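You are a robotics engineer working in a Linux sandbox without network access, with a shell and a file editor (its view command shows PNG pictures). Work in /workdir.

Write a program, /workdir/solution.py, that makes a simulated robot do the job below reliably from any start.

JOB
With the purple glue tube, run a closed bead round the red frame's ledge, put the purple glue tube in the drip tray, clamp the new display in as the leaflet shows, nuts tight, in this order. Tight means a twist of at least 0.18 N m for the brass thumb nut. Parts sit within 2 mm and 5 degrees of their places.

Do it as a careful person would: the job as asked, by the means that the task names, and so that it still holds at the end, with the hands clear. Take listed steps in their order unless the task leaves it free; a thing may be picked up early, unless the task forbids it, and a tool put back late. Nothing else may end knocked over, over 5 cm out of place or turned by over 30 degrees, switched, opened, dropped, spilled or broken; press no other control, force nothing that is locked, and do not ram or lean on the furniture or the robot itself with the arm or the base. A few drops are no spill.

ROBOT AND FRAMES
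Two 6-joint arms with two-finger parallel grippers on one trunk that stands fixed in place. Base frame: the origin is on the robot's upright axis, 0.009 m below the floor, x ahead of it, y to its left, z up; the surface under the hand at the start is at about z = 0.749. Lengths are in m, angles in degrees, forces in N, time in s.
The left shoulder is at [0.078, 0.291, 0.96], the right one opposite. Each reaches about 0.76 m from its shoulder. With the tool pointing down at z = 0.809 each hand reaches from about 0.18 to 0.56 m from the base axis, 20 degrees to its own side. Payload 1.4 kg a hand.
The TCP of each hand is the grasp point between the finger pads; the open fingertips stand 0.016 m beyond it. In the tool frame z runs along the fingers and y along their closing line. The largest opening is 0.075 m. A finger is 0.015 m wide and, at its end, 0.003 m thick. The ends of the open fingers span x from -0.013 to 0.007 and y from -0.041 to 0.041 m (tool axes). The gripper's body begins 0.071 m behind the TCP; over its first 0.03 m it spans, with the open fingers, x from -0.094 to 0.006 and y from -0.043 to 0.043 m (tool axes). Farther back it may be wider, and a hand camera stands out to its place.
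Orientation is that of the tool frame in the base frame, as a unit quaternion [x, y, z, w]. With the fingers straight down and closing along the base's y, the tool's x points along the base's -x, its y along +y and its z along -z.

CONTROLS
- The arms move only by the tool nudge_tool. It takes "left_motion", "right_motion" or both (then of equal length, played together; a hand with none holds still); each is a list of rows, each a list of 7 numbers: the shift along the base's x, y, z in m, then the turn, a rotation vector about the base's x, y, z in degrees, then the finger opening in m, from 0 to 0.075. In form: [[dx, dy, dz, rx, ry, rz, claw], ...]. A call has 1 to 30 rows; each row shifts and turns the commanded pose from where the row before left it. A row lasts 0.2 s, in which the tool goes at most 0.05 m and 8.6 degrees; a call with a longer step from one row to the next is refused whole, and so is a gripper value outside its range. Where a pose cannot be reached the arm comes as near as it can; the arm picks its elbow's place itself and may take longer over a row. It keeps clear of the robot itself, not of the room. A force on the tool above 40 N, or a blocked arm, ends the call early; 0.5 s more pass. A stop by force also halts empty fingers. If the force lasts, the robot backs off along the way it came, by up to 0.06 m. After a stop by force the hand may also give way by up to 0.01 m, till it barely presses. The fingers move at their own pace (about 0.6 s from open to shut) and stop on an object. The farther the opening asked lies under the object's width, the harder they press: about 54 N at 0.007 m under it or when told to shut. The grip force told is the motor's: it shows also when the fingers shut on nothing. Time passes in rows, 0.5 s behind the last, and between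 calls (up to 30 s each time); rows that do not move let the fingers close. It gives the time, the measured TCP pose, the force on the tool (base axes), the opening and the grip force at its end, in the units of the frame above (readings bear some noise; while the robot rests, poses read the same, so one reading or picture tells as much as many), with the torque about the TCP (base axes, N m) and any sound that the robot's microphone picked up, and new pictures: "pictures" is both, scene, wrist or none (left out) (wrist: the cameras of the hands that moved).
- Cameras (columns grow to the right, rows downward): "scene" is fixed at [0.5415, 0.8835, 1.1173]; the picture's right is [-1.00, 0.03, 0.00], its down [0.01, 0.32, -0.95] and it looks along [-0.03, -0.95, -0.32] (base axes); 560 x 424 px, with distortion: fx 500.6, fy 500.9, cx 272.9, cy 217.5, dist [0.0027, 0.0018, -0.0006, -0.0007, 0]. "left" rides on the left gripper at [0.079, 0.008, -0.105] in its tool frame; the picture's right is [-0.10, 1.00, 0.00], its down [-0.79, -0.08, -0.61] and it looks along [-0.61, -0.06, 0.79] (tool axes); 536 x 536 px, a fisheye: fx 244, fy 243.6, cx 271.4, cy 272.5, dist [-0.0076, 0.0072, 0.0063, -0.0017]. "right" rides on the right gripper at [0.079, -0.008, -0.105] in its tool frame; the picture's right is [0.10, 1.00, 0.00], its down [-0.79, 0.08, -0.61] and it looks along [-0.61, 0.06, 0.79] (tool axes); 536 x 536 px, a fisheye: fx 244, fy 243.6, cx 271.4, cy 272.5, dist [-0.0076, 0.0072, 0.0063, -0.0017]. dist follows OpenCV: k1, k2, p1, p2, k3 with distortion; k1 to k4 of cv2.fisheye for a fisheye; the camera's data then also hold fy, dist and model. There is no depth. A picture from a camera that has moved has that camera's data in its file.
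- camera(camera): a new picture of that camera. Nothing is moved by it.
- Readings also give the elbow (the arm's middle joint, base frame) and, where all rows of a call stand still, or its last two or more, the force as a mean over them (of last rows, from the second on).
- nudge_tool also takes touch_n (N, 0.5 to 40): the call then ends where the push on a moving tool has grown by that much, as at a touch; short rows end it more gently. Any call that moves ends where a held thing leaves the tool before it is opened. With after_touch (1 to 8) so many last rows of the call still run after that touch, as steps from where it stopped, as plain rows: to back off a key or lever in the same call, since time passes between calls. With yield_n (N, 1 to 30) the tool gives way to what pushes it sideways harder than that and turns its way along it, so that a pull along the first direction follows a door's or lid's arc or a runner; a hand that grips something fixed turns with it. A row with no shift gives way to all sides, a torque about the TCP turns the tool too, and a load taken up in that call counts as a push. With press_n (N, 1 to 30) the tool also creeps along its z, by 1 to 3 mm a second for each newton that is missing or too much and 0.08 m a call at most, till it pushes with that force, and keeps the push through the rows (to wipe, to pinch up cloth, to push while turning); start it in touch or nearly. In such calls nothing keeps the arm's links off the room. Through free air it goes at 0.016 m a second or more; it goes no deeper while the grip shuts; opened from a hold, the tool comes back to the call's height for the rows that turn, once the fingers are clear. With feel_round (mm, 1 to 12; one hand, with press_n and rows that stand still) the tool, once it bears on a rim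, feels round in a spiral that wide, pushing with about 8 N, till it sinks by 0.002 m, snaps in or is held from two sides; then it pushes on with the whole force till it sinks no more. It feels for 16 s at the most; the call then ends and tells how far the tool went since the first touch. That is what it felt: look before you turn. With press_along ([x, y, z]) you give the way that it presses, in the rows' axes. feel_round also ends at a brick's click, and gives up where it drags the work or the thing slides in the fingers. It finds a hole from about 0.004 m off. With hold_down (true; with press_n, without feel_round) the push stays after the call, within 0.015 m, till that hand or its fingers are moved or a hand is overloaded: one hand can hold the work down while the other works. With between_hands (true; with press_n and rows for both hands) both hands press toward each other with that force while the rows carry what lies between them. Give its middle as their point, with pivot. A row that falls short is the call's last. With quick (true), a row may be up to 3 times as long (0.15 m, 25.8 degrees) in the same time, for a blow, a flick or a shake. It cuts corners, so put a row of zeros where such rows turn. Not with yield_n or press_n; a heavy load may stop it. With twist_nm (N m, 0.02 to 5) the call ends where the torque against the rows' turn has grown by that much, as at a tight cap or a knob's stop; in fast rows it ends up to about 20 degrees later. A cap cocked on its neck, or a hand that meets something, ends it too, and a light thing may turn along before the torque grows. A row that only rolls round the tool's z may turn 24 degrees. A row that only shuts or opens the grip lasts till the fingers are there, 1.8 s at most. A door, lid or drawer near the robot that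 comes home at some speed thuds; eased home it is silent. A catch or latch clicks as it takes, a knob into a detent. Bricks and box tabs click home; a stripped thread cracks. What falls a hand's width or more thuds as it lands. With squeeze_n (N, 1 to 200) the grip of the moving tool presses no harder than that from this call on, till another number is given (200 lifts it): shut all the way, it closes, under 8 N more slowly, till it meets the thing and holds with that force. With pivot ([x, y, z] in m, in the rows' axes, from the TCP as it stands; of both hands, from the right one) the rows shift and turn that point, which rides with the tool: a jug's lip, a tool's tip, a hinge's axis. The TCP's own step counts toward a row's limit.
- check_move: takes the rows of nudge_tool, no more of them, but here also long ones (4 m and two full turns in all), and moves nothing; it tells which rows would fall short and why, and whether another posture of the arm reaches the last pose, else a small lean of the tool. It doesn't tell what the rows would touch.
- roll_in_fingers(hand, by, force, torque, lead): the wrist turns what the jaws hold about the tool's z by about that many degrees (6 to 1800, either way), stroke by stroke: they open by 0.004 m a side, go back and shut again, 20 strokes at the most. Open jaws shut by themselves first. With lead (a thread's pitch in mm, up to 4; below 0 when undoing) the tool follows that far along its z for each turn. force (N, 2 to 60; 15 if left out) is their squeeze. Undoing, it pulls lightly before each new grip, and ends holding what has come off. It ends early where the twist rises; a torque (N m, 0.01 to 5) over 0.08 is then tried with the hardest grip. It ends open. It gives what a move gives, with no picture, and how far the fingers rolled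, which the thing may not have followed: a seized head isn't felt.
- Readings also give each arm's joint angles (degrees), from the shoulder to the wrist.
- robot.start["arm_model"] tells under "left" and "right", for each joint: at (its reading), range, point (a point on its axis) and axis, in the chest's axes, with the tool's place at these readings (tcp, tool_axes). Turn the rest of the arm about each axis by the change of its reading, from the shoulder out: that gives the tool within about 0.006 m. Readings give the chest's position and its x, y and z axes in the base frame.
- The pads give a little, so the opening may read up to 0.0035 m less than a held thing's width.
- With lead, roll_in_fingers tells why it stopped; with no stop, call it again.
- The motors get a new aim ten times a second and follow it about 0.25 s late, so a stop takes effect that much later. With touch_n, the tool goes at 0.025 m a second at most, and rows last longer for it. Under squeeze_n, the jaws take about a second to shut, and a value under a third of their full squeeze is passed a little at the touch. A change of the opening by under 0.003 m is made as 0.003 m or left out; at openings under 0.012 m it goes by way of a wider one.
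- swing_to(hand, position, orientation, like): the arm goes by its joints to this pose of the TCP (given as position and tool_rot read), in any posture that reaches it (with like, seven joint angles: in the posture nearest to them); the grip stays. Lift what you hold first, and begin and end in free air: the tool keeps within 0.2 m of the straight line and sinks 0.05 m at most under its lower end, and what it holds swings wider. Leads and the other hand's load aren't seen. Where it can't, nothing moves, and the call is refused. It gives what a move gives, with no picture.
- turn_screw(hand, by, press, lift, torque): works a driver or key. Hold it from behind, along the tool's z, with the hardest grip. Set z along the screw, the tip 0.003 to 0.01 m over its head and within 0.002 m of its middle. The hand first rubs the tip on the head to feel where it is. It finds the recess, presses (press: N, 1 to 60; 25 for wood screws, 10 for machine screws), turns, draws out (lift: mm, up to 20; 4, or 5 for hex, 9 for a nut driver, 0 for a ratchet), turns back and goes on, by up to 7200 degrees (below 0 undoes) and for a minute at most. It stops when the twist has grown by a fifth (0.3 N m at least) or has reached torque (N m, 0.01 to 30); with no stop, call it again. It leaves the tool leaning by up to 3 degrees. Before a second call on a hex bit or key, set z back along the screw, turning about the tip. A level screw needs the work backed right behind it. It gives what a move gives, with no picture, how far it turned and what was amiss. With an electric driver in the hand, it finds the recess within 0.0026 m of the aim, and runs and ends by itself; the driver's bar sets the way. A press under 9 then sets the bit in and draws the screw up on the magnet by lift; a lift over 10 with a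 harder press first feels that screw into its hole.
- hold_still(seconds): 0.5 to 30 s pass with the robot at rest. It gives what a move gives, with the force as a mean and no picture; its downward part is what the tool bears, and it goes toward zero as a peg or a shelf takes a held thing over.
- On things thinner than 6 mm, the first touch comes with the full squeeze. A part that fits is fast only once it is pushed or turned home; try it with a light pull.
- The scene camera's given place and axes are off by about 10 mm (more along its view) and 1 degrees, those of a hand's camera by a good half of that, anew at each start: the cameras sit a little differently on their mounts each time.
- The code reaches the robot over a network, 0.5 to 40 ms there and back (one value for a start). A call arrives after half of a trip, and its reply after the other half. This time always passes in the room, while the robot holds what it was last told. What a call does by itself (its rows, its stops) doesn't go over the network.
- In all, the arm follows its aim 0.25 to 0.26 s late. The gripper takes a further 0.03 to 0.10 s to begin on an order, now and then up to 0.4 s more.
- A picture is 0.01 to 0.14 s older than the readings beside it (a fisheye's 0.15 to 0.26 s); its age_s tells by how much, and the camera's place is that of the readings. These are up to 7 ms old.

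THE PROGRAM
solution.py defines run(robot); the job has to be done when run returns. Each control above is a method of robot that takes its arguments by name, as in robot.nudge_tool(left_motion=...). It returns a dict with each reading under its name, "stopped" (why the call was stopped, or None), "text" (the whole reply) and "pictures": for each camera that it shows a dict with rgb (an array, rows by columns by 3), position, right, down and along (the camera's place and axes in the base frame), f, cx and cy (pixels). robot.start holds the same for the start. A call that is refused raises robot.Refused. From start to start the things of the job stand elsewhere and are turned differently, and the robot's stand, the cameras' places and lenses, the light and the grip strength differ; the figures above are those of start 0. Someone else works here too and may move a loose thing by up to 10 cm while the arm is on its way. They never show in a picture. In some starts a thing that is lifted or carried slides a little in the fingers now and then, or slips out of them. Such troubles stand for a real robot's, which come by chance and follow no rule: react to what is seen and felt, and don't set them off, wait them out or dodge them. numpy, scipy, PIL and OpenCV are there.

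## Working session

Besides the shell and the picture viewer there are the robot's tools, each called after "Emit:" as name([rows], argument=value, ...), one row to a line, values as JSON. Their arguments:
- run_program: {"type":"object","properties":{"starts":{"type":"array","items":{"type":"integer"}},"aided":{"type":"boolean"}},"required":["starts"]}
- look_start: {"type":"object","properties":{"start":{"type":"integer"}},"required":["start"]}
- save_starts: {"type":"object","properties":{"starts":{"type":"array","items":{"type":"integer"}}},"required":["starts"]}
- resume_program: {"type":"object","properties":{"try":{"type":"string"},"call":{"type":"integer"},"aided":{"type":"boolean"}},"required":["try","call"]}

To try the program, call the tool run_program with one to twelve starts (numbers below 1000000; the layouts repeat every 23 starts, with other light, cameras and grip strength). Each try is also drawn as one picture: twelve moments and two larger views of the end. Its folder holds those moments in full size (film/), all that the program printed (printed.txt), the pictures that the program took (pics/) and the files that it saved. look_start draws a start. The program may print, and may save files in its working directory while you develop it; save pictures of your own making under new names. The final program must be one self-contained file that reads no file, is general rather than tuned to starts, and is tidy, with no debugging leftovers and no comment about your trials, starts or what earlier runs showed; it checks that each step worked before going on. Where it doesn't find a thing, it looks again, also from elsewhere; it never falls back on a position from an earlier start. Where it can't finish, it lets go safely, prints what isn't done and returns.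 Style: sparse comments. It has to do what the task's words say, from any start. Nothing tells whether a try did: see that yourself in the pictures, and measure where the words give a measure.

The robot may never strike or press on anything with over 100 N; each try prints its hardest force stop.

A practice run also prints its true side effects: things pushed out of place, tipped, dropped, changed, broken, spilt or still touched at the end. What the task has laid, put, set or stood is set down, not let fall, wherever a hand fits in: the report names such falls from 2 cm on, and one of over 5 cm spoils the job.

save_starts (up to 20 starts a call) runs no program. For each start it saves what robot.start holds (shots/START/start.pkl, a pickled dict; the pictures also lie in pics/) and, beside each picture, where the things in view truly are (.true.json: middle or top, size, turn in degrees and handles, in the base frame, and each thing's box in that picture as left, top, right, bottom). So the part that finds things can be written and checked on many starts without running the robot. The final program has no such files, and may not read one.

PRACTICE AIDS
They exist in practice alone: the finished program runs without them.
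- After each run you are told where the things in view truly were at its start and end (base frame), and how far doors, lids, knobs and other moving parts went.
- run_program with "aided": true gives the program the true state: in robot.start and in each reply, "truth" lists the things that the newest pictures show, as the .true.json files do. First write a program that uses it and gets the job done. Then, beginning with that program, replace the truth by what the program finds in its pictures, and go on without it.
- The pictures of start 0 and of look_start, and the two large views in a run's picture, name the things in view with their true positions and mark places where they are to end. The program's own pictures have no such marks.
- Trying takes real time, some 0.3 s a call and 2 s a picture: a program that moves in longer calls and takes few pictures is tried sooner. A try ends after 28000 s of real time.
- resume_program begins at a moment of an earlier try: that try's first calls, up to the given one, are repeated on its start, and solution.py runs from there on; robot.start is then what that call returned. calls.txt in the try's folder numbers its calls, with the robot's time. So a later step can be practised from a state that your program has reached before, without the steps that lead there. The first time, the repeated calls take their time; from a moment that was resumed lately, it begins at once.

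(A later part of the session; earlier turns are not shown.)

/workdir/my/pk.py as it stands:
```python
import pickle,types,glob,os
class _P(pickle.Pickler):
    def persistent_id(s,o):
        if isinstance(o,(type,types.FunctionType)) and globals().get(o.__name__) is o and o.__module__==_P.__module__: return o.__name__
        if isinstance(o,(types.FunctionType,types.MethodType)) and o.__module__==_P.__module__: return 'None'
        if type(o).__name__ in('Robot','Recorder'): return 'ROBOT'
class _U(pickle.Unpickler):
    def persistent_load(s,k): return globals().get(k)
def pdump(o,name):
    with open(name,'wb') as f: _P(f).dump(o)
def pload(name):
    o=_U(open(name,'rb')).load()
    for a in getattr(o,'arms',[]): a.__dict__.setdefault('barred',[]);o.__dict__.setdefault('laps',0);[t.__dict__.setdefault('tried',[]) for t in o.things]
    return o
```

```bash
cd /workdir && cp solution.py old/solution_061.py && wc -l src/*.py && cat src/job.py
```

```text
   356 src/arm.py
    74 src/cam.py
   146 src/fit.py
    47 src/grip.py
   210 src/hands.py
   460 src/job.py
   119 src/kin.py
   185 src/look.py
    55 src/parts.py
   202 src/plan.py
    29 src/press.py
   130 src/scan.py
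   309 src/things.py
    33 src/tube.py
  2355 total


# ------------------------------------------------------------------ the job

BEAD, LEDGE = (loop(rounded(0.03205, 0.0744, LEDGE_Z, 0.0055), LIGHT, spacing=spacing) for spacing in (0.0049, 0.001))


class Job(Handler):
    TRIES = 8
    NOZZLE_GAP = 0.0019
    STRIDE = 7.5
    PITCH = 0.001
    # The twist beyond the wrist's own drag, for a weak and for a strong grip.
    TIGHT = 0.24, 0.28

    def __init__(self, robot):
        super().__init__(robot)
        self.pressure, self.laps = 25, 0
        self.dry = list(range(len(BEAD)))

    def clear_press(self):
        """Move away the nuts that will be hard to get at once the plate is on."""
        for nut in (nut for nut in self.nuts if nut.pose is not None):
            def use(_, grasp):
                return self.brushing(nut, grasp)

            if nut.lost:
                self.search(nut)
            _, arm, grasp = self.choose(self.holds(nut), use)
            if nut.in_hand or arm and use(arm, grasp) > 7:
                self.shunt(nut, use, np.inf)

    def over_ledge(self, station, yaw, height):
        """The tube's pose at a station of the bead, leaning away from the studs."""
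        at = BEAD["at"][station]
        return self.press.pose @ self.frame @ pose(at + Z * height, rot(-Y * at[0] * 3.2) @ rot(Z * yaw))

    def gluing_yaw(self, arm, grasp):
        return min(((max(self.cost(arm, self.over_ledge(k, yaw, 0) @ grasp, 0.02, self.tube) for k in range(0, len(BEAD), 11)), yaw)
                    for yaw in rad(np.arange(0, 360, 20))), key=first)

    def take_tube(self):
        arm = self.pick(self.tube, lambda arm, grasp: self.gluing_yaw(arm, grasp)[0] + 40 * norm(self.tray.centre - arm.chain.foot))
        if Tube.standing(self.tube.home):
            self.stand.pose, self.stand.lost = pose([*apply(self.tube.home, Z * 0.04)[:2], self.table]), False
        return arm

    def run_bead(self):
        arm = self.take_tube()
        if self.dry:
            self.glue(arm)
        self.stand_aside(arm)
        self.dry = self.gaps(self.overview(self.other(arm)), min(0.58 + 0.08 * self.laps, 0.85))
        if len(self.dry) > len(BEAD) / 3:
            self.pressure = min(self.pressure + 4, 33)
        if self.dry:
            raise Setback("the bead of glue is not closed")

    def glue(self, arm):
        tube = self.tube
        yaw = self.gluing_yaw(arm, inv(tube.hold))[1]

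        def tool(station, height=0.0):
            return self.over_ledge(station, yaw, height) @ inv(tube.hold)

        self.travel(arm, tool(self.dry[0], 0.055))
        descent = [0.04, 0.008]
        while self.dry:
            stretch = [station for station in self.dry if station < self.dry[0] + 15]
            self.watch(arm, apply(self.in_frame(0.014), BEAD["at"][stretch].mean(0)), 0.2, 35, [arm.reach(tool(k)) for k in stretch])
            self.measure(arm)
            while descent:
                arm.glide(tool(self.dry[0], descent.pop(0)))
            for station in stretch:
                self.dose(arm, station, yaw)
                self.dry.pop(0)
            if self.dry and self.dry[0] > stretch[-1] + 3:
                self.rise(arm, 0.04)
                return self.glue(arm)
        self.laps += 1
        self.rise(arm, 0.05)

    def stand_aside(self, arm):
        """Swing the tube away from the press, so that the other hand can look at the bead."""
        foot, above = arm.chain.foot, apply(self.press.pose, Z * 0.13)
        start = moved(arm.tool, Z * (above[2] - 0.05 - self.tube.pose[2, 3]))
        inward = unit((foot - start[:3, 3]) * [1, 1, 0])

        def dislike(T):
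            cost = self.cost(arm, T, 0.02, self.tube)
            return cost if cost == np.inf else cost + 200 * abs(norm(balls(arm, arm.solve(T))[4:, :3] - above, axis=1).min() - 0.19)

        self.travel(arm, min((pose(foot, rot(Z * rad(swing) * np.sign(foot[1]))) @ pose(-foot) @ moved(start, pull * inward)
                              for swing in range(0, 41, 8) for pull in (0, 0.05, 0.1, 0.15)), key=dislike))

    def skim(self, arm, station, yaw):
        """Carry the nozzle along above the ledge."""
        here = norm(apply(self.press.pose @ self.frame, BEAD["at"]) - self.tube.pose[:3, 3], axis=1).argmin()
        self.close_in(arm, self.over_ledge(here, yaw, 0), 0.014)
        way = np.linspace(here, here + wrap(station - here, len(BEAD)), 12).round().astype(int) % len(BEAD)
        for stations in (way[:1], dict.fromkeys(way)):
            arm.trace([arm.reach(self.over_ledge(k, yaw, 0.01) @ inv(self.tube.hold)) for k in stations], speed=0.3)

    def dose(self, arm, station, yaw):
        goal = functools.partial(self.over_ledge, station, yaw, self.NOZZLE_GAP)
        if norm(gap(self.tube.pose, goal())[:3] * [1, 1, 3]) > 0.009:
            self.skim(arm, station, yaw)
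            self.measure(arm)
        self.align(arm, goal, (*(1.8 - 0.9 * abs(self.press.pose[:2, :3] @ BEAD["out"][station])), 0.8, 2, 2, 4))
        arm.grip(0, 2, squeeze_n=self.pressure)
        DEV.say("dose", station, arm.reply[arm.side + "_finger_force"], arm.opening)  #DEV
        arm.grip(0, 1, squeeze_n=self.tube.squeeze)

    def overview(self, arm):
        """Two close pictures of the whole frame, from either side."""
        views, shown = [], apply(self.press.pose, rounded(0.045, 0.09, 0.007))
        for side in unit(np.array([[0.42, 0.15, 1], [-0.48, 0.05, 1]])) @ self.press.pose[:3, :3].T:
            self.vantage(arm, apply(self.press.pose, Z * 0.013), shown, 0.14, lambda back: 20 * norm(back - side) ** 2)
            views.append(self.unloaded(self.anchor(arm)).without(self.press.pose, STUDS[:, None] + PIN))
        if not all(view.anchored for view in views):
            raise Setback("the press cannot be made out")
        self.follow_frame(views)
        return views

    def gaps(self, views, palest):
        """The stations near which the pale ledge still shows instead of black glue."""
        nearness, paleness = np.zeros(len(LEDGE)), np.ones(len(LEDGE))
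        inward = LEDGE["at"] - np.multiply.outer([-0.1, 0.3, 0.7, 2.5, 3.1, 3.7], LEDGE["out"]) * MM
        for view in views:
            view = view.within(self.in_frame(0))
            uv, sight = view.pixel(inward), view.pose[:3, 3] - LEDGE["at"]
            light = ndimage.uniform_filter1d(view.sample(view.rgb, uv) @ LIGHT, 3, mode="wrap")
            floor = ndimage.median_filter(light[3:].max(0), 31, mode="wrap")
            near = ndimage.minimum_filter(view.sees(uv).all(0), 7, mode="wrap") * sharpness(view, inward[0])
            near[(sight * LEDGE["out"]).sum(1) > 0.7 * sight[:, 2]] /= 4
            paleness = np.where(near > nearness, light[:3].min(0) / (floor + 1), paleness)
            nearness = np.maximum(near, nearness)
        print("paleness", np.percentile(paleness, [10, 50, 90, 99, 100]) * 100, paleness.argmax(), "near", np.percentile(nearness, [0, 10, 50])); np.save("pale", [paleness, nearness])  #DEV
        return np.flatnonzero((cdist(BEAD["at"], LEDGE["at"][paleness > palest]) < 0.003).any(1)).tolist()

    def lying_in_tray(self, arm):
        tube, options = self.tube, []
        body = np.concatenate(TUBE_SOLIDS)
        for heading, pitch, roll in itertools.product((-98, -90, -82, 82, 90, 98), (6, 14, 22), range(0, 360, 15)):
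            axes = rot(Z * rad(heading)) @ rot(X * rad(90 - pitch)) @ rot(Z * rad(roll))
            points = body @ axes.T
            lying = pose(-(points.min(0) + points.max(0)) / 2 * [1, 1, 0] + Z * (0.006 - points[:, 2].min()), axes)
            fall = apply(lying, Z * 0.076)[2] - 0.015
            edgewise = math.asin(axes[2, 0])
            for x in (-0.012, 0, 0.012):
                T = moved(lying, (x, -0.011 * edgewise * np.sign(axes[1, 0]), 0))
                tool = self.tray.pose @ T @ inv(tube.hold)
                if tool[2, 2] < 0 and arm.solve(moved(tool, Z * 0.04)) is not None:
                    cost = self.cost(arm, tool, 0.035, tube) + (fall / 0.012) ** 4 + 60 * abs(x) + (edgewise / 1.1) ** 6 + abs(abs(heading) - 90) / 10
                    options.append((cost, T))
        cost, T = min(options, key=first, default=(np.inf, None))
        if cost == np.inf:
            raise Setback("the drip tray is out of reach")
        print(f"tray cost {cost:.1f}", T[:3, 3] / MM, deg(arm.solve(self.tray.pose @ T @ inv(tube.hold))).round())  #DEV
        return T

    def tube_in_tray(self):
        tube, tray = self.tube, self.tray
        views = self.glances(tube.hand, tray.centre, 0.08, 2)
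        for some in (views, views[:1], views[1:]):
            for T in purple_patches(some, around(tray.centre, 0.13) + Z * (tray.pose[2, 3] + 0.027)):
                DEV.say("patch", (inv(tray.pose) @ T)[[0, 1, 1], [3, 3, 1]] * [1000, 1000, 57])  #DEV
                if (abs((inv(tray.pose) @ T)[[0, 1, 1], [3, 3, 1]]) < [0.045, 0.028, 0.52]).all():
                    tube.pose = T @ pose((0, 0.076, -0.012), rot(X * np.pi / 2))
                    return True
        tube.lost = True
        return False

    def lay_tube(self):
        tube, tray = self.tube, self.tray
        if tray.lost:
            self.search(tray)
        if not tube.in_hand and self.tube_in_tray():
            return
        arm = self.pick(tube, lambda arm, grasp: 40 * norm(tray.centre - arm.chain.foot))
        self.park(self.other(arm))
        lying = self.lying_in_tray(arm)
        self.travel(arm, moved(tray.pose @ lying, Z * 0.04) @ inv(tube.hold))
        self.refit(tray, [self.unloaded(self.look(arm))], (5, 5, 1.5, 0.3, 0.3, 3))
        arm.glide(moved(tray.pose @ lying, Z * 0.005) @ inv(tube.hold), 0.03)
        arm.settle(tray.pose @ lying @ inv(tube.hold), within=(3, 3, 1.5, 2, 2, 2), tries=5)
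        self.release(arm, 0.04, 0.045)
        if not self.tube_in_tray():
            raise Setback("the glue tube is not lying in the drip tray")

    def in_frame(self, height):
        return self.press.pose @ self.frame @ pose(Z * height)

    def seat_display(self):
        display = self.display
        if display.lost:
            self.search(display)
        if any(arm.load for arm in self.arms) or not display.near(self.in_frame(0.005), (5, 5, 4, 4, 6, 3)):
            self.fitted = []
            arm, _ = self.bring(display, self.in_frame(0.01))
            tips = apply(inv(display.hold), hand_points(0.07))[:, 2].min()
            self.align(arm, lambda: self.in_frame(0.009 - min(tips, 0)), (0.45, 0.5, 0.8, 0.6, 1, 0.3))
            self.release(arm)
        self.fitted, arm = [display], display.hand
        self.park(self.other(arm))
        for stroke in (0.009, 0.014, 0.02, 0.02):
            hidden = self.hidden_rim(arm)
            if not len(hidden):
                return
            self.rub(arm, -stroke * self.press.pose[:3, :3] @ unit(hidden["out"].mean(0)))
        raise Setback("the display does not lie flush in the frame")

    def hidden_rim(self, arm):
        """Where the display rides up on the frame, it hides a stretch of the red rim from a camera across from it."""
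        views, amounts, across = self.overview(arm), [], []
        self.display.pose = self.in_frame(0.005)
        self.refit(self.display, views, (4, 4, 1, 0.3, 0.3, 2))
        points = apply(self.in_frame(0), RIM["at"] + np.multiply.outer(np.arange(-3.5, 3.6, 0.25), RIM["out"]) * MM)
        grey = apply(self.in_frame(0), RIM["at"] + 0.012 * RIM["out"])
        for view in views:
            colour = view.sample(view.rgb, view.pixel(points))
            colour /= np.median(view.sample(view.rgb, view.pixel(grey)), 0) + 1
            amounts.append(np.maximum(colour[..., 0] - 1.15 * colour[..., 1:].mean(2), 0).sum(0))
            sight = RIM["at"] - apply(inv(self.press.pose), view.pose[:3, 3])
            slope = (sight * RIM["out"]).sum(1) / -sight[:, 2]
            across.append(view.sees(view.pixel(points)).all(0) & (slope > 0.2) & (slope < 0.9))
        amounts, across = np.array(amounts), np.array(across)
        if not across.any():
            raise Setback("the frame's rim cannot be made out")
        hidden = (across & (amounts < 0.16 * np.percentile(amounts[across], 80))).any(0)
        print("rim", across.any(0).sum(), np.percentile(amounts[across], [0, 3, 10, 50, 80]), np.flatnonzero(hidden), apply(inv(self.press.pose), [v.pose[:3, 3] for v in views]).ravel() / MM)  #DEV
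        return RIM[ndimage.uniform_filter(hidden * 1.0, 21, mode="wrap") > 0.6]

    def rub(self, arm, stroke):
        """Slide the display a little with the fingertips."""
        touch = self.in_frame(0.01) @ inv(self.display.hold)
        arm.claw = 0
        self.travel(arm, moved(touch, Z * 0.012))
        self.anchor(arm)
        arm.glide(moved(touch, -Z * 0.006), 0.02, free=False)
        arm.trace([arm.reach(moved(touch, stroke - Z * 0.006))], free=False, rest=3)
        self.rise(arm, 0.03)
        arm.claw = OPEN

    def lay_pad(self):
        place = between(self.press.pose, self.press.pose @ self.frame, 0.5)
        arm, goal = self.bring(self.pad, moved(place, Z * 0.0095))
        self.align(arm, lambda: goal, (0.5, 0.5, 0.8, 0.8, 1.2, 0.7))
        self.release(arm)
        self.check(self.pad, moved(goal, -Z * 0.002), (1.1, 1.1, 2, 3, 4, 2))
        self.fitted.append(self.pad)

    def thread(self, arm, over, stride, within):
        """Lower a held thing past where it can catch on the studs, trying a little aside where it does."""
        thing = arm.load
        near = unit((apply(arm.tool, arm.mount[:3, 3]) - over[:3, 3]) * [1, 1, 0])
        side = np.cross(Z, near)
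        for offset in (0, near, 0, side, -side, 1.6 * near, -near):
            goal = moved(over, stride * offset)
            self.align(arm, lambda: goal, within)
            arm.ease(moved(goal, -Z * 0.0075) @ inv(thing.hold), thing.hold[:3, 3], within, 0.0026, False)
            self.measure(arm)
            print("thread", gap(over, thing.pose)[:3] / MM)  #DEV
            if apply(inv(over) @ thing.pose, thing.holes)[:, 2].max() < -0.0045 and norm(gap(over, thing.pose)[:2]) < 0.005:
                return
            arm.settle(moved(arm.tool, Z * gap(thing.pose, over)[2]), tries=3, free=False)
        raise Setback(f"the {thing.name} catches on a stud")

    def fit_plate(self):
        arm, over = self.bring(self.plate, moved(self.press.pose, Z * 0.038))
        self.thread(arm, over, 0.0008, (0.45, 0.45, 1, 0.7, 0.7, 0.3))
        self.thread(arm, moved(over, -Z * 0.016), 0.0013, (0.7, 0.7, 1, 0.7, 0.7, 0.3))
        self.release(arm)
        self.check(self.plate, moved(over, Z * (Plate.SEAT - 0.038)), (2.2, 2.2, 1.6, 1.2, 1.5, 2))
        self.fitted.append(self.plate)

    def next_nut(self, tops):
        """The nut for the first of the bare studs, when all are shared out as handily as can be."""
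        def effort(nut, holds, turn):
            distance = norm(nut.centre - tops[turn][:3, 3])
            if turn == 0 and (nut.in_hand or distance < 0.04):
                return -100 * (1 + nut.in_hand)
            cost = self.choose(holds, self.fitting(nut, tops[turn]))[0]
            beside_plate = self.plate.distance([nut.centre]) < 0.02
            return (cost if cost < self.AWKWARD else 7) + 5 * distance - 2 * turn * beside_plate

        loose = [nut for nut in self.nuts if nut.stud is None]
        for nut in loose:
            if nut.lost:
                self.search(nut)
        efforts = [[effort(nut, holds, turn) for turn in range(len(tops))] for nut, holds in zip(loose, map(self.holds, loose))]
        return loose[linear_sum_assignment(efforts)[1].argmin()]

    def start_nut(self, k):
        tops = [self.press.pose @ pose(stud + Z * 0.0025) for stud in STUDS[k:]]
        nut = self.next_nut(tops)
        arm, over = self.bring(nut, tops[0])
        self.thread(arm, over, 0.0013, (0.5, 0.5, 0.8, 1.5, 1.5, 5))
        self.release(arm, 0.025)
        self.check(nut, moved(over, -Z * 0.0085), (3, 3, 4, 15, 15, 360))
        nut.stud = k

    def stroke_poses(self, nut):
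        """The arm and the longest clockwise sweep of tool poses round a nut."""
        options = []
        for arm, tilt in itertools.product(self.arms, (0, 10, 20, 30, 40)):
            sweep = [pinch(arm.bearing(nut.centre) + turn, rad(tilt), 0.005) for turn in rad(np.arange(112, -113, -self.STRIDE))]
            costs = np.array([self.cost(arm, moved(T, nut.pose[:3, 3]), nut.gape, nut) for T in sweep])
            costs[[arm.solve(moved(T, nut.pose[:3, 3] + Z * 0.02)) is None for T in sweep]] = np.inf
            options += [(run.start - run.stop + tilt / 5 + 5 * costs[run].max(), arm, sweep[run]) for limit in (1.2, 4)
                        for run, in ndimage.find_objects(ndimage.label(costs < limit)[0]) if run.stop - run.start > 6]
        if not options:
            raise Setback("no hand can turn the thumb nut")
        _, arm, sweep = min(options, key=first)
        hasattr(nut, "said") or print("strokes", arm.side, len(sweep), deg(math.acos(-sweep[0][2, 2])).round()); nut.said = 1  #DEV
        return arm, sweep

    def gauge(self, arm, nut):
        """How far a nut has gone down its stud."""
        view, stud = self.anchor(arm), apply(self.press.pose, STUDS[nut.stud])
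        fit = max((nut.match([view], pose(stud - Z * depth), (0.4, 0.4, 3, 0.1, 0.1, 0.01)) for depth in (0.006, 0.009, 0.012)),
                  key=counted)
        DEV.tell(self, "gauge", nut, fit)  #DEV
        if not fit.good:
            raise Setback("the thumb nut does not show on its stud")
        nut.pose = pose([*stud[:2], fit.pose[2, 3]])
        return stud[2] - nut.pose[2, 3]

    def straddle(self, nut):
        arm, sweep = self.stroke_poses(nut)
        self.park(self.other(arm))
        arm.claw = nut.gape
        self.travel(arm, moved(sweep[0], nut.pose[:3, 3] + Z * 0.02))
        self.gauge(arm, nut)
        arm.glide(moved(sweep[0], nut.pose[:3, 3]), 0.03)
        return arm, sweep

    def seize(self, arm, nut, sweep, squeeze):
        """Grip a nut at the start of a sweep; gives the postures that turn it."""
        path = [arm.reach(moved(T, nut.pose[:3, 3])) for T in sweep]
        arm.settle(arm.place(path[0]), within=(2, 2, 1.5, 3, 3, 5), tries=4)
        arm.clasp(0, squeeze, nut.width + 0.001)
        if not nut.fills(arm.opening):
            raise Setback("the fingers missed the thumb nut")
        return path[1:]

    def run_down(self, k):
        """Turn a nut down till it is just clear of the plate, which one nut alone would lever up."""
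        nut = next(nut for nut in self.nuts if nut.stud == k)
        arm, sweep = self.straddle(nut)
        lead = (len(sweep) - 1) * self.STRIDE / 360 * self.PITCH
        least = min(self.gauge(arm, nut) + nut.thread / 2, 0.008)
        while nut.thread > lead / 2:
            path = self.seize(arm, nut, sweep, 15)
            arm.trace(path[:3], free=False, rest=2)
            nut.drags += (arm.twist(nut.centre),)
            arm.trace(path[3:], free=False, rest=2)
            print(f"  stroke {nut.stud} {nut.drags[-1] * 100:.0f} {arm.twist(nut.centre) * 100:.0f}")  #DEV
            arm.grip(nut.gape, 2)
            nut.pose, nut.thread = moved(nut.pose, -Z * lead), nut.thread - lead
            arch = np.interp(range(len(sweep)), [0, 1, len(sweep) - 3, len(sweep) - 1], [0.006, 0.012, 0.012, 0.002])
            arm.trace([arm.reach(moved(T, nut.pose[:3, 3] + Z * lift)) for T, lift in zip(sweep[::-1], arch)], rest=1)
        if self.gauge(arm, nut) < least:
            nut.thread = 2 * self.PITCH
            raise Setback("the thumb nut does not run down its stud")
        self.rise(arm, 0.03)
        self.fitted.append(nut)

    def wrench(self, nut):
        """Turn a nut till it is tight, for one sweep at most; tells whether it hardly gave."""
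        arm, sweep = self.straddle(nut)
        twists = [0]
        for q in self.seize(arm, nut, sweep, 50):
            arm.trace([q], free=False, rest=2)
            twists.append(arm.twist(nut.centre) - np.clip(np.median(nut.drags), 0.04, 0.15))
            if twists[-1] > np.clip(0.006 * arm.reply[arm.side + "_finger_force"], *self.TIGHT):
                break
        print(f"  stroke {nut.stud}", " ".join(f"{t * 100:.0f}" for t in twists[1:]), "F%.0f" % arm.reply[arm.side + "_finger_force"])  #DEV
        arm.grip(nut.gape, 2)
        self.rise(arm, 0.03)
        return len(twists) <= min(5, len(sweep) - 1)

    def tighten(self):
        """Go round the nuts crosswise till none of them gives any more."""
        firm = 0
        for nut in sorted(self.nuts, key=lambda nut: nut.stud) * 12:
            try:
                firm = firm + 1 if self.wrench(nut) else 0
            except Setback as why:
                self.recover(why)
                firm = min(firm, 1)
            if firm > len(self.nuts):
                return
        raise Setback("the thumb nuts do not come tight")

    def inspect(self):
        """See that neither pad nor plate has shifted while the nuts went on."""
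        middle = self.press.centre
        views = self.overview(min(self.arms, key=lambda arm: norm(arm.chain.foot - middle)))
        # The rubber looks pale through the plate.
        self.pad.tinge, self.pad.sure = 0.03, 0.35
        for thing in (self.pad, self.plate):
            goal = thing.pose = moved(level(thing.pose), (middle - thing.centre) * [1, 1, 0])
            self.refit(thing, views, (3, 3, 0.3, 0.1, 0.1, 3))
            if not thing.near(goal, (2, 2, 2, 3, 3, 3)):
                raise Setback(f"the {thing.name} has shifted")

    def steps(self):
        yield "finding the things", self.take_stock
        yield "room round the press", self.clear_press
        yield "the bead of glue", self.run_bead
        yield "the glue tube into the drip tray", self.lay_tube
        yield "the display into the frame", self.seat_display
        yield "the rubber pad onto the display", self.lay_pad
        yield "the press plate over the studs", self.fit_plate
        for k in range(len(STUDS)):
            yield f"thumb nut {k + 1} onto its stud", functools.partial(self.start_nut, k)
            yield f"thumb nut {k + 1} down to the plate", functools.partial(self.run_down, k)
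        yield "the thumb nuts tight", self.tighten
        yield "pad and plate in their places at the end", self.inspect

    def recover(self, why):
        print(f"Setback: {why}.")
        for arm in self.arms:
            with contextlib.suppress(Setback):
                if not arm.load and (arm.claw == 0 or arm.tool[2, 3] < self.table + 0.12):
                    self.release(arm, 0.04)

    def attempt(self, step):
        for _ in range(self.TRIES):
            try:
                step()
                return True
            except (Setback, ValueError, TypeError, IndexError, cv2.error) as why:
                isinstance(why, Setback) or DEV.say(__import__("traceback").format_exc())  #DEV
                self.recover(why)
        return False

    def put_back(self, arm):
        thing = arm.load
        if thing:
            home = [] if thing is self.tube else [thing.home]
            for place in itertools.chain(home, self.resting_places(thing)):
                if self.cost(arm, place @ inv(thing.hold), thing.gape, thing) < np.inf:
                    return self.set_down(arm, place)

    def withdraw(self):
        """Set down what a hand still holds and take both hands clear."""
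        if self.tube.in_hand:
            self.attempt(self.lay_tube)
        for action in (self.put_back, self.park):
            for arm in self.arms:
                self.attempt(functools.partial(action, arm))


def run(robot):
    job = Job(robot)
    undone = [name for name, _ in itertools.dropwhile(lambda step: job.attempt(step[1]), job.steps())]
    job.withdraw()
    print("Not done: " + "; ".join(undone) + "." if undone else "The job is done.")
```

View /workdir/runs/061_start183/film.png

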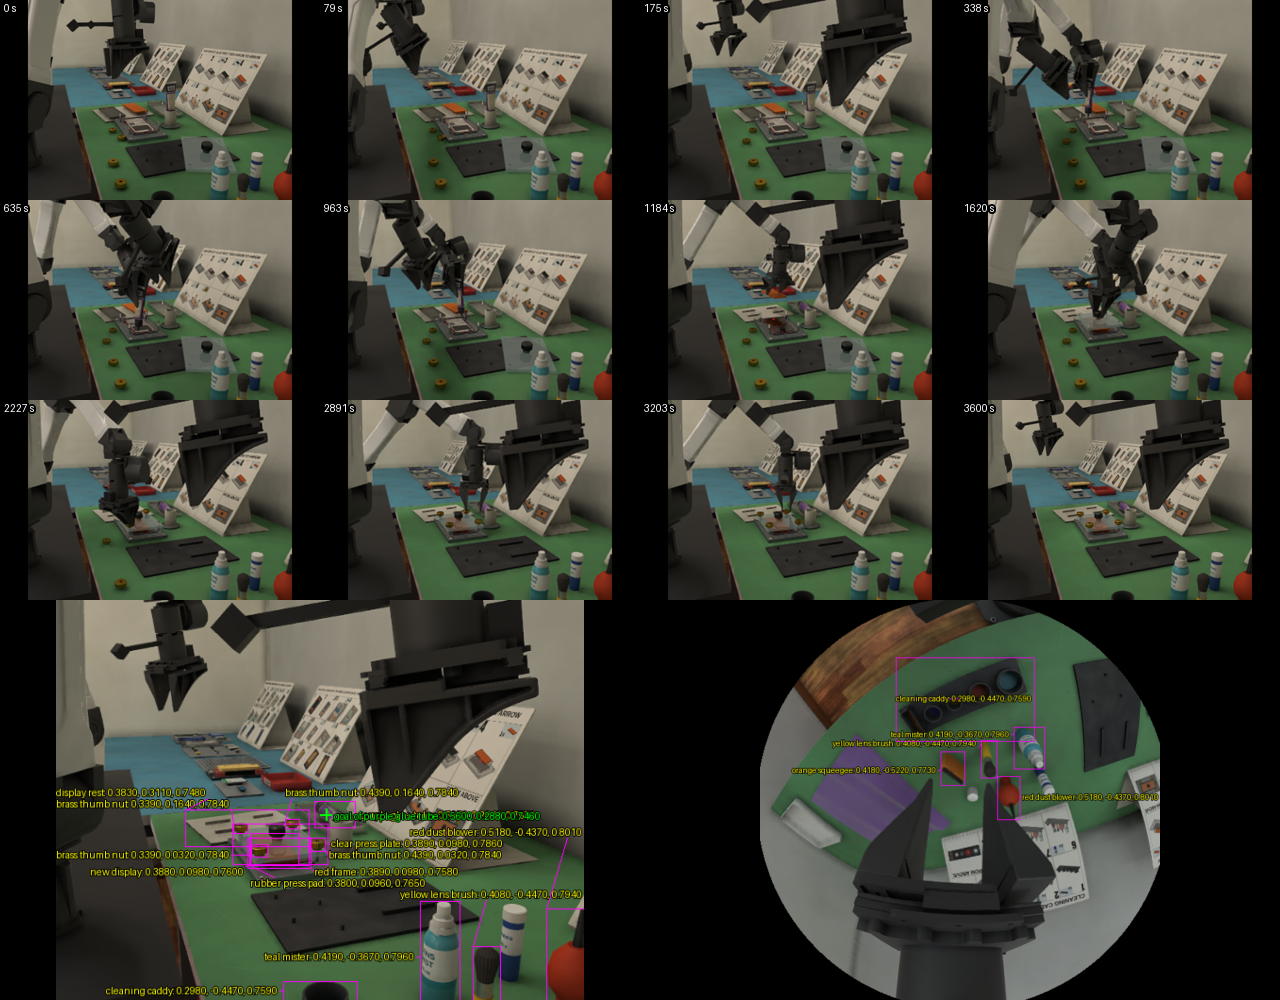

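```bash
cd /workdir && cat src/hands.py src/look.py
```

```text
# ------------------------------------------------------- picking and placing

class Handler(Lookout):
    """Takes things up and sets them down."""

    AWKWARD = 15

    def holds(self, thing, now=True):
        """The ways in which a thing is or can be held, cheapest first."""
        def drawback(arm, grasp):
            likeness = [norm(gap(T, thing.pose @ grasp) / metric([30] * 6)) for T in thing.tried]
            unseen = self.screened(thing, thing.approach(grasp, 0.012) @ arm.mount)
            return 5 * (unseen + np.exp(np.negative(likeness)).sum()) + (self.brushing(thing, grasp) if self.plate in self.fitted else 0)

        if now and thing.in_hand:
            return [(0, thing.hand, inv(thing.hold))]
        options = []
        for arm, (effort, grasp) in itertools.product(self.arms, thing.grasps()):
            cost = self.cost(arm, thing.pose @ grasp, thing.gape)
            if cost < np.inf and arm.solve(thing.approach(grasp, 0.035)) is not None:
                options.append((effort + 0.6 * cost + drawback(arm, grasp), arm, grasp))
        return sorted(options, key=first)

    def brushing(self, thing, grasp):
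        """The cost of gripping close to where the plate lies loose on the studs, which must not be touched."""
        room = Plate(moved(self.press.pose, Z * Plate.SEAT)).distance(apply(thing.pose @ grasp, hand_points(thing.gape)))
        return 40 * max(0, 1 - room / 0.016) ** 2

    def screened(self, thing, camera):
        return thing in self.nuts and self.room(np.linspace(camera[:3, 3], thing.centre + Z * 0.007, 20), thing) < 0.01

    def sight(self, thing, arm, spread, earlier=()):
        """Find a thing from the hand that is to take it; earlier views from other sides vote on how far off it is."""
        view = self.look(arm)
        if not self.screened(thing, view.pose):
            self.refit(thing, [view], thing.nearby * np.array(spread))
            fits = [thing.refound([other, view], thing.nearby * np.array(thing.spread)) for other in earlier]
            poses = np.array([*(fit.pose for fit in fits if fit.good), thing.pose])
            middles = poses[:, :3] @ [*thing.blocks[0, :3], 1]
            thing.pose = thing.upright(poses[cdist(middles, middles).sum(0).argmin()])
            DEV.say("votes", (middles - thing.centre).ravel() / MM, DEV.err(self, thing, thing.pose))  #DEV

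    def choose(self, holds, use):
        """The best of the holds with its whole cost, given the cost of using the thing so."""
        best = np.inf, None, None
        for cost, arm, grasp in holds:
            if cost < best[0]:
                best = min(best, (cost + use(arm, grasp), arm, grasp), key=first)
        return best

    def pick(self, thing, use):
        """Get a thing in hand in a way that serves its use, setting it down in between where it takes that."""
        if thing.lost:
            self.search(thing)
        cost, arm, grasp = self.choose(self.holds(thing), use)
        if cost > self.AWKWARD and thing.rigid:
            self.shunt(thing, use, cost)
            cost, arm, grasp = self.choose(self.holds(thing), use)
        if not arm:
            raise Setback(f"no hand can get at the {thing.name}")
        print(f"choose {thing.name} {arm.side} cost {cost:.1f} q", arm.load is None and deg(arm.solve(thing.pose @ grasp)).round(), f"tilt {deg(math.acos(-(thing.pose @ grasp)[2, 2])):.0f} b {self.brushing(thing, grasp):.1f} u {use(arm, grasp):.1f} s {self.screened(thing, thing.approach(grasp, 0.012) @ arm.mount):d}")  #DEV
        self.take(thing, arm, grasp)
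        return arm

    def take(self, thing, arm, grasp):
        if arm.load is thing:
            return
        arm.claw = OPEN
        self.park(self.other(arm))
        small, eye = thing.size < 0.03, apply(thing.approach(grasp, 0.035), arm.mount[:3, 3])
        views = self.glances(arm, thing.centre, max(0.04, thing.size), 1 + small, [eye])
        self.refit(thing, views[-1:], (4, 4, 1, *[1 + thing.wobble / 3] * 2, thing.spread[5]))
        thing.tried.append(thing.pose @ grasp)
        self.travel(arm, thing.approach(grasp, 0.035))
        self.sight(thing, arm, (3, 3, 1, 1, 1, 3), views if small else ())
        hand = apply(thing.pose @ grasp, hand_points(thing.gape))
        if hand[:, 2].min() < self.table - 0.008 or self.room(hand, thing) < -0.002:
            raise Setback(f"the {thing.name} leaves no room for this grip")
        arm.claw = thing.gape
        arm.glide(thing.approach(grasp, 0.014))
        arm.settle(thing.approach(grasp, 0.012), within=(1.5, 1.5, 2, 2, 2, 2))
        self.sight(thing, arm, (2, 2, 0.3, 0.5, 0.5, 1))
        arm.ease(thing.pose @ grasp, within=(1.2, 1.2, 0.8, 1.2, 1.2, 1.5))
        hold = thing.held(arm.tool)
        arm.clasp(thing.narrowest, 8)
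        print(f"clasped {arm.opening:.4f}", arm.reply[arm.side + "_finger_force"])  #DEV
        if thing.fills(arm.opening):
            arm.grip(0, 2, squeeze_n=thing.squeeze)
        print(f"gripped {thing.name} {arm.opening:.4f}", arm.reply[arm.side + "_finger_force"])  #DEV
        if not thing.fills(arm.opening):
            raise Setback(f"the fingers missed the {thing.name}")
        if thing.home is None:
            thing.home = thing.pose
        thing.hold, thing.hand, arm.load = hold, arm, thing
        thing.seen, thing.tried = [], []
        arm.friction.forget(0.5)
        self.rise(arm, thing.lift, 0.025)

    def resting_places(self, thing):
        """Poses on free ground where a thing may be put for a while, the handiest first."""
        free = self.ground.free((thing.pose if thing.home is None else thing.home)[:3, 3] if thing is self.plate else None)
        spots = Ground.GRID[::4, ::4][free[::4, ::4] > 0.03] + Z * (self.table + 0.002)
        rim = studded(thing.solids, 0.012)
        for spot in sorted(spots, key=lambda spot: norm(spot - self.press.centre + X * 0.12)):
            for place in (moved(way, spot) for way in thing.stances()):
                points = apply(place, rim)
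                if free[self.ground.cells(points)].min() > 0.01 and self.room(points, thing) > 0.015:
                    yield place

    def shunt(self, thing, use, dearest):
        """Set a thing down where it can be taken up in a better way."""
        was, holds, plans, known = thing.pose, self.holds(thing)[:40], [], {}
        for place in itertools.islice(self.resting_places(thing), 60):
            cost, arm, grasp = self.choose(holds, lambda arm, grasp: self.turned(arm, thing, place, grasp, known)[0])
            if arm and len(plans) < 6:
                thing.pose = place
                cost += self.choose(self.holds(thing, False), use)[0]
                thing.pose = was
                if cost < dearest:
                    plans.append((cost, arm, grasp, place))
        if plans:
            _, arm, grasp, place = min(plans, key=first)
            print("shunt", len(plans), arm.side, place[:3, 2:].T.ravel() * 100)  #DEV
            self.take(thing, arm, grasp)
            self.set_down(arm, self.turned(arm, thing, place, inv(thing.hold), {})[1])

    def turned(self, arm, thing, goal, grasp, known):
        """The cheapest of the ways round that a thing can go into its place, with its cost."""
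        options = []
        for turn in rad(thing.turns):
            T = goal @ pose(axes=rot(Z * turn))
            key = arm, *np.round(T @ grasp, 3).ravel()
            if key not in known:
                known[key] = self.cost(arm, T @ grasp, min(thing.width + 0.012, OPEN), thing)
                if arm.solve(moved(T @ grasp, Z * 0.02)) is None:
                    known[key] = np.inf
            options.append((known[key], T))
        return min(options, key=first)

    def fitting(self, thing, goal):
        """Rates holds by how well they serve to put a thing at goal."""
        def use(arm, grasp):
            edge_on = thing in self.nuts and apply(grasp, arm.mount[:3, 3])[2] < 0.06
            return self.turned(arm, thing, goal, grasp, known)[0] + self.AWKWARD * edge_on

        known = {}
        return use

    def bring(self, thing, goal):
        """Carry a thing to just above goal, watched by the other hand."""
        arm = self.pick(thing, self.fitting(thing, goal))
        cost, goal = self.turned(arm, thing, goal, inv(thing.hold), {})
        print(f"bring cost {cost:.1f}", cost < np.inf and deg(arm.solve(goal @ inv(thing.hold))).round())  #DEV
        if cost == np.inf:
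            raise Setback(f"the {thing.name} cannot reach its place as it is held")
        self.travel(arm, moved(goal, Z * 0.016) @ inv(thing.hold))
        self.watch(arm, goal[:3, 3], 0.2, 35)
        self.measure(arm)
        self.close_in(arm, goal, 0.016)
        arm.glide(moved(goal, Z * 0.005) @ inv(thing.hold), 0.02)
        self.measure(arm)
        return arm, goal

    def close_in(self, arm, goal, height):
        """Lift a held thing that has strayed back to above its goal."""
        for _ in range(3):
            if norm(gap(arm.load.pose, goal)[:2]) > 0.009:
                self.rise(arm, 0.015)
                self.travel(arm, moved(goal, Z * height) @ inv(arm.load.hold))
                self.measure(arm)

    def align(self, arm, goal, within):
        """Steer the held thing to goal(), till the cameras agree that it is there."""
        thing = arm.load
        for slack in (1.2, 1.2, 1.3, 1.5, 1.8, 2.2):
            self.close_in(arm, goal(), 0.012)
            arm.settle(goal() @ inv(thing.hold), thing.hold[:3, 3], within, 16)
            self.measure(arm)
            miss = arm.miss(goal() @ inv(thing.hold), thing.hold[:3, 3], within)
            DEV.say("align", miss)  #DEV
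            if norm(miss.reshape(2, 3), axis=1).max() < slack:
                return
        raise Setback(f"the {thing.name} does not come to rest over its place")

    def release(self, arm, height=0.035, back=0.0):
        if arm.load: arm.load.seen = []  #DEV
        arm.load = None
        arm.grip(min(OPEN, arm.opening + 0.014), 3)
        arm.friction.forget(0.5)
        if back:
            arm.glide(arm.tool @ pose(-Z * back), 0.03, free=False)
        self.rise(arm, height)

    def check(self, thing, goal, within):
        """See that a thing that was let go lies in its place."""
        thing.pose = goal
        views = [self.anchor(arm) for arm in self.arms]
        self.refit(thing, views, (3, 3, 3, 2, 2, thing.spread[5]))
        print(f"check {thing.name}", gap(np.eye(4), inv(goal) @ thing.pose) / metric(np.ones(6)))  #DEV
        if not thing.near(goal, within):
            raise Setback(f"the {thing.name} does not sit right")

    def set_down(self, arm, place):
        thing = arm.load
        self.travel(arm, moved(place, Z * 0.02) @ inv(thing.hold))
        arm.glide(moved(place, Z * 0.004) @ inv(thing.hold), 0.02)
        arm.settle(place @ inv(thing.hold), within=(3, 3, 1.2, 3, 3, 3), tries=4, free=False)
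        self.release(arm)


# ------------------------------------------------------------ finding things

class Lookout(Bench):
    """Finds the things and keeps both arms calibrated on the press."""

    SURVEY = [(20, 0.25, 10), (15, 0.47, 25), (-12, 0.5, 30), (-40, 0.48, 25), (-55, 0.3, 5), (-15, 0.25, 5)]

    def __init__(self, robot):
        super().__init__(robot)
        self.frame = np.eye(4)
        self.fitted = []
        self.surveys = 0

    def look(self, arm):
        other = self.other(arm)
        joints = balls(other, other.q)[[4, 7, 8, 10], :3]
        cube = box(*[(-0.035, 0.035)] * 3)
        view = arm.look()
        nearer = np.sign(view.within(other.tool).pose[1, 3])
        view = view.without(other.tool, gripper_solids(other.opening, [nearer] if other.load in self.nuts else (1, -1)))
        return view.without(np.eye(4), [np.r_[a + cube, b + cube] for a, b in zip(joints, joints[1:])])

    def unloaded(self, view):
        for thing in filter(None, (arm.load for arm in self.arms)):
            view = view.without(thing.pose, thing.solids)
        return view

    def survey(self, arm):
        """Pictures of the whole bench, from somewhat different places each time."""
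        views, swerve = [], self.surveys // 2 % 3 * np.array([-8, 0.02, 4])
        self.surveys += 1
        for place in self.SURVEY + swerve:
            if arm.solve(self.berth(arm, *place)) is not None:
                self.travel(arm, self.berth(arm, *place))
                views.append(self.unloaded(self.look(arm)))
        return views

    def glances(self, arm, target, radius, count, eyes=()):
        views, shown = [], target + circle(radius, count=8)
        for _ in range(count):
            self.vantage(arm, target, shown, 0.15 + radius, afresh(target, [*eyes, *(view.pose[:3, 3] for view in views)], 50))
            views.append(self.unloaded(self.look(arm)))
        return views

    def watch(self, arm, target, distance, steep, coming=()):
        """Have the other hand's camera look on."""
        eye, shown = apply(arm.tool, arm.mount[:3, 3]), apply(self.press.pose, BASE_EDGES["at"][::15])
        fresh = afresh(target, eye, steep)

        def past_fingers(back):
            return 2 * fresh(back) + 8 * (unit(back * [1, 1, 0.2]) @ arm.tool[:3, 1]) ** 12

        self.vantage(self.other(arm), target, shown, distance, past_fingers if arm.load in self.nuts else fresh, coming)

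    def take_stock(self):
        for arm in self.arms:
            self.park(arm)
        everything = []
        for arm in self.arms:
            views = self.survey(arm)
            self.calibrate(arm, views)
            views += self.glances(arm, self.press.centre, 0.1, 3)
            self.calibrate(arm, views[-3:])
            self.park(arm)
            for view in views:
                view.pose = arm.place(view.q) @ arm.mount
            everything += views
        for thing in self.things[1:]:
            self.spot(thing, everything, BENCH, [thing.rest])
        self.ground = Ground(everything, self.table)
        self.posts = self.ground.posts
        for thing in (self.display, self.pad, self.tray, self.stand):
            if not thing.lost:
                self.posts = self.posts[norm(self.posts - thing.centre, axis=1) > 0.15]
        if self.tube.lost:
            self.search(self.tube)
        self.floor = self.table + 0.006

    def calibrate(self, arm, views):
        seen = [(view, fits[0]) for view in views if (fits := self.press.candidates([view], BENCH + Z * (self.table - TABLE_Z), 2))]
        seen = [(view, fit) for view, fit in seen if fit.count > 150]
        if self.press.lost and seen:
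            T = max((fit for _, fit in seen), key=counted).pose
            self.press.pose, self.press.lost = level(T), False
            self.table = T[2, 3] + TABLE_Z
        arm.sightings += [sighting(view, fit, 0.0005, rad(0.08)) for view, fit in seen]
        if not arm.sightings:
            raise Setback("the press with the red frame is not in sight")
        arm.calibrate(self.press.pose)

    def spot(self, thing, views, region, heights):
        rivals = [other for other in self.things if type(other) is type(thing) and other is not thing and not other.lost]
        fits = [fit for height in heights for fit in thing.candidates(views, region + Z * (self.table + height))
                if all(norm(gap(fit.pose, other.pose, Z * 0.007)[:3]) > 0.014 for other in rivals)
                and (thing.rigid or self.press.distance(apply(fit.pose, [Z * 0.03, Z * 0.08])) > 0.005)]
        if fits:
            thing.pose, thing.lost = thing.upright(max(fits, key=merit).pose), False
            DEV.tell(self, "spot", thing, max(fits, key=merit))  #DEV
        return bool(fits)

    def search(self, thing):
        """Look for a thing round its last place, then all over the bench."""
        heights = (0, 0.012, 0.024, 0.036) if thing.hand else (0, 0.012)
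        free = [arm for arm in self.arms if not arm.load]
        if thing.pose is not None:
            target = np.r_[thing.centre[:2], self.table + 0.03]
            arm = min(self.arms, key=lambda arm: norm(target - arm.chain.foot) + 0.2 * (arm not in free))
            with contextlib.suppress(Setback):
                if self.other(arm) in free:
                    self.park(self.other(arm))
                if self.spot(thing, self.glances(arm, target, 0.12, 4), around(target, 0.18), heights):
                    return
        if not self.spot(thing, [view for arm in free for view in self.survey(arm)], BENCH, heights):
            raise Setback(f"the {thing.name} is not in sight")

    def refit(self, thing, views, spread=None):
        fit = thing.refound(views, spread)
        DEV.tell(self, "refit", thing, fit)  #DEV
        if not fit.good:
            thing.lost = True
            raise Setback(f"the {thing.name} is not where it was")
        thing.pose = thing.upright(fit.pose)

    def marks(self, eye):
        """The edges of the press as it now looks."""
        parts = [BASE_EDGES]
        if self.plate not in self.fitted:
            parts.append(shifted(RIM if self.fitted else FRAME_EDGES, self.frame))
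        for thing in self.fitted[1:]:
            T = inv(self.press.pose) @ thing.pose
            parts.append(shifted(thing.edges(apply(inv(T), eye)), T))
        parts += [stud_edges(eye, stud) for k, stud in enumerate(STUDS) if all(nut.stud != k for nut in self.nuts)]
        return np.concatenate(parts)

    def find_marks(self, view):
        fits = []
        for thing in self.things:
            if thing.hand and not thing.lost and thing not in self.fitted:
                view = view.without(thing.pose, [KNOB, *SHEET_SIDES] if thing is self.plate else thing.solids)
        for shifts, spread, reaches, enough in (([0], 1, (6, 3, 2), 0.75), (NEARBY, 1, (10, 6, 3, 2), 0.5), (3 * NEARBY, 2.5, (16, 10, 6, 3, 2), 0)):
            fits += [Fit([view], self.marks, moved(self.press.pose, shift), np.repeat([5, 1], 3) * spread, reaches, self.press.pose)
                     for shift in shifts]
            if max(fits, key=counted).support > enough:
                break
        return max(fits, key=counted)

    def anchor(self, arm):
        """A picture whose camera pose, and with it the hand's, is set right by the press."""
        view = self.look(arm)
        fit = self.find_marks(view)
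        before = arm.tool  #DEV
        view.anchored = fit.count * fit.support > (28 if fit.support > 0.45 else 75)
        if view.anchored:
            if fit.support > 0.65 and fit.count > 150 and all(abs(q - arm.q).max() > rad(15) for q, _, _ in arm.sightings):
                arm.sightings.append(sighting(view, fit, 0.0005, rad(0.08)))
                arm.calibrate(self.press.pose)
            arm.pin(sighting(view, fit), self.press.pose)
            view.pose = arm.tool @ arm.mount
        DEV.say(f"{'anchor' if fit.support > 0.55 else 'WEAK'} {arm.side} {fit.count} {fit.support:.2f}", gap(before, arm.tool)[:3] / MM); arm.log[-1] += (view.pose,)  #DEV
        return view

    def follow_frame(self, views):
        """The frame lies loose between its guides."""
        views = [self.unloaded(view) for view in views]
        fit = Fit(views, RIM if self.fitted else FRAME_EDGES, self.press.pose @ self.frame, (0.7, 0.7, 0.01, 0.01, 0.01, 0.4), (4, 2))
        if fit.support > 0.6 and fit.count > 30:
            self.frame = inv(self.press.pose) @ fit.pose
        DEV.say(f"frame {fit.count} {fit.support:.2f}", gap(np.eye(4), self.frame)[[0, 1, 5]] * [1000, 1000, 57.3])  #DEV

    def measure(self, arm):
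        """See with both cameras how the held thing sits in the hand."""
        thing = arm.load
        views = [self.anchor(self.other(arm)), self.anchor(arm)]
        if not any(view.anchored for view in views):
            raise Setback("the press cannot be made out")
        fit = thing.track([view.within(arm.tool) for view in views])
        told = copy.copy(fit); told.pose = arm.tool @ fit.pose; DEV.tell(self, f"measure{len(thing.seen)}", thing, told, arm.tool @ thing.hold)  #DEV
        if fit.support < thing.sure * (0.65 if thing.rigid else 1) or fit.count < 15:
            raise Setback(f"the {thing.name} cannot be made out in the hand")
        thing.pose, thing.hold = arm.tool @ fit.pose, fit.pose
        if not self.fitted:
            self.follow_frame(views)
        return views
```

```bash
cd /workdir && cat runs/061_start179/calls.txt | cut -c1-170 | tail -50; ls runs/061_start179/pics | tail -20; cat my/mk.sh; ls my
```

```text
63 129.2 s camera
64 135.8 s nudge_tool
65 136.8 s hold_still
66 136.8 s camera
67 137.9 s nudge_tool
68 138.9 s nudge_tool
69 142.0 s nudge_tool
70 143.1 s nudge_tool
71 144.1 s hold_still
72 145.1 s hold_still
73 145.1 s camera
74 146.4 s nudge_tool
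75 147.8 s nudge_tool
76 148.8 s hold_still
77 148.8 s camera
78 150.1 s nudge_tool
79 151.5 s nudge_tool
80 152.8 s nudge_tool
81 154.1 s nudge_tool
82 155.4 s nudge_tool
83 156.8 s nudge_tool
84 158.1 s nudge_tool
85 159.4 s nudge_tool
86 160.7 s nudge_tool
87 162.2 s nudge_tool
88 163.5 s nudge_tool
89 164.8 s nudge_tool
90 166.1 s nudge_tool
91 167.4 s nudge_tool
92 168.8 s nudge_tool
93 170.1 s nudge_tool
94 171.4 s nudge_tool
95 172.7 s nudge_tool
96 174.1 s nudge_tool
97 175.0 s nudge_tool
98 177.5 s nudge_tool
99 178.4 s nudge_tool
100 179.3 s swing_to
101 180.4 s nudge_tool
102 185.3 s nudge_tool
103 186.8 s nudge_tool
104 188.5 s nudge_tool
105 189.9 s nudge_tool
106 191.0 s nudge_tool
107 193.1 s nudge_tool
108 194.6 s nudge_tool
109 197.0 s nudge_tool
110 198.2 s nudge_tool
111 200.5 s nudge_tool
112 206.7 s nudge_tool
053_right.json
053_right.png
056_right.json
056_right.png
060_right.json
060_right.png
064_right.json
064_right.png
068_right.json
068_right.png
072_right.json
072_right.png
079_left.json
079_left.png
083_left.json
083_left.png
091_left.json
091_left.png
095_left.json
095_left.png
#!/bin/bash
# usage: mk.sh "FROM='031_start21/s0';SKIP=();LAST=99;VERBOSE=1"
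cd /workdir; (cat src/{kin,cam,fit,grip,arm,press,tube,parts,scan,things,plan,look,hands,job}.py my/pk.py my/dev.py; echo "FROM=None;SKIP=();LAST=99;VERBOSE=0"; echo "$1") > solution.py
aa.py
ab.py
ac.py
ad.py
bd.py
call.sh
ch.py
com.py
d.sh
dev.py
ds.py
e.sh
e1.py
e10.py
e11.py
e12.py
e13.py
e14.py
e15.py
e16.py
e17.py
e18.py
e19.py
e2.py
e20.py
e21.py
e3.py
e4.py
e5.py
e6.py
e7.py
e8.py
e9.py
ebase.py
ed.py
fake.py
final.py
gl.py
gm.py
gp.py
gq.py
gq2.py
grip.pkl
gw.py
gz.py
j0.py
kin.py
lay.py
lg.py
lg2.py
m0.png
m1.png
mk.sh
mont.py
np.py
p1.py
p2.py
p26.6.py
p27.2.py
p3.py
p4.py
pk.py
pl.py
plot.py
pm.py
pm2.py
rb.py
rim.py
rim2.py
s.sh
sb.sh
sm.sh
smoke.py
st.py
stub.py
sw.py
t1.py
t10.py
t11.py
t12.py
t13.py
t14.py
t15.py
t16.py
t17.py
t18.py
t19.py
t2.py
t20.py
t21.py
t22.py
t23.py
t24.py
t26.py
t27.py
t28.py
t29.py
t3.py
t30.py
t31.py
t32.py
t33.py
t34.py
t35.py
t36.py
t37.py
t4.py
t40.py
t41.py
t42.py
t43.py
t44.py
t45.py
t46.py
t47.py
t48.py
t49.py
t5.py
t50.py
t6.py
t60.py
t61.py
t62.py
t63.py
t64.py
t65.py
t66.py
t67.py
t68.py
t69.py
t7.py
t70.py
t71.py
t72.py
t73.py
t8.py
t9.py
th.py
tk.py
tk2.py
top.py
tr.py
trk.py
v.py
w040_start11.png
w040_start21.png
w041_start0.png
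w041_start17.png
w041_start8.png
wd.py
wk.py
wk2.py
x1.py
x2.py
xbase.py
```

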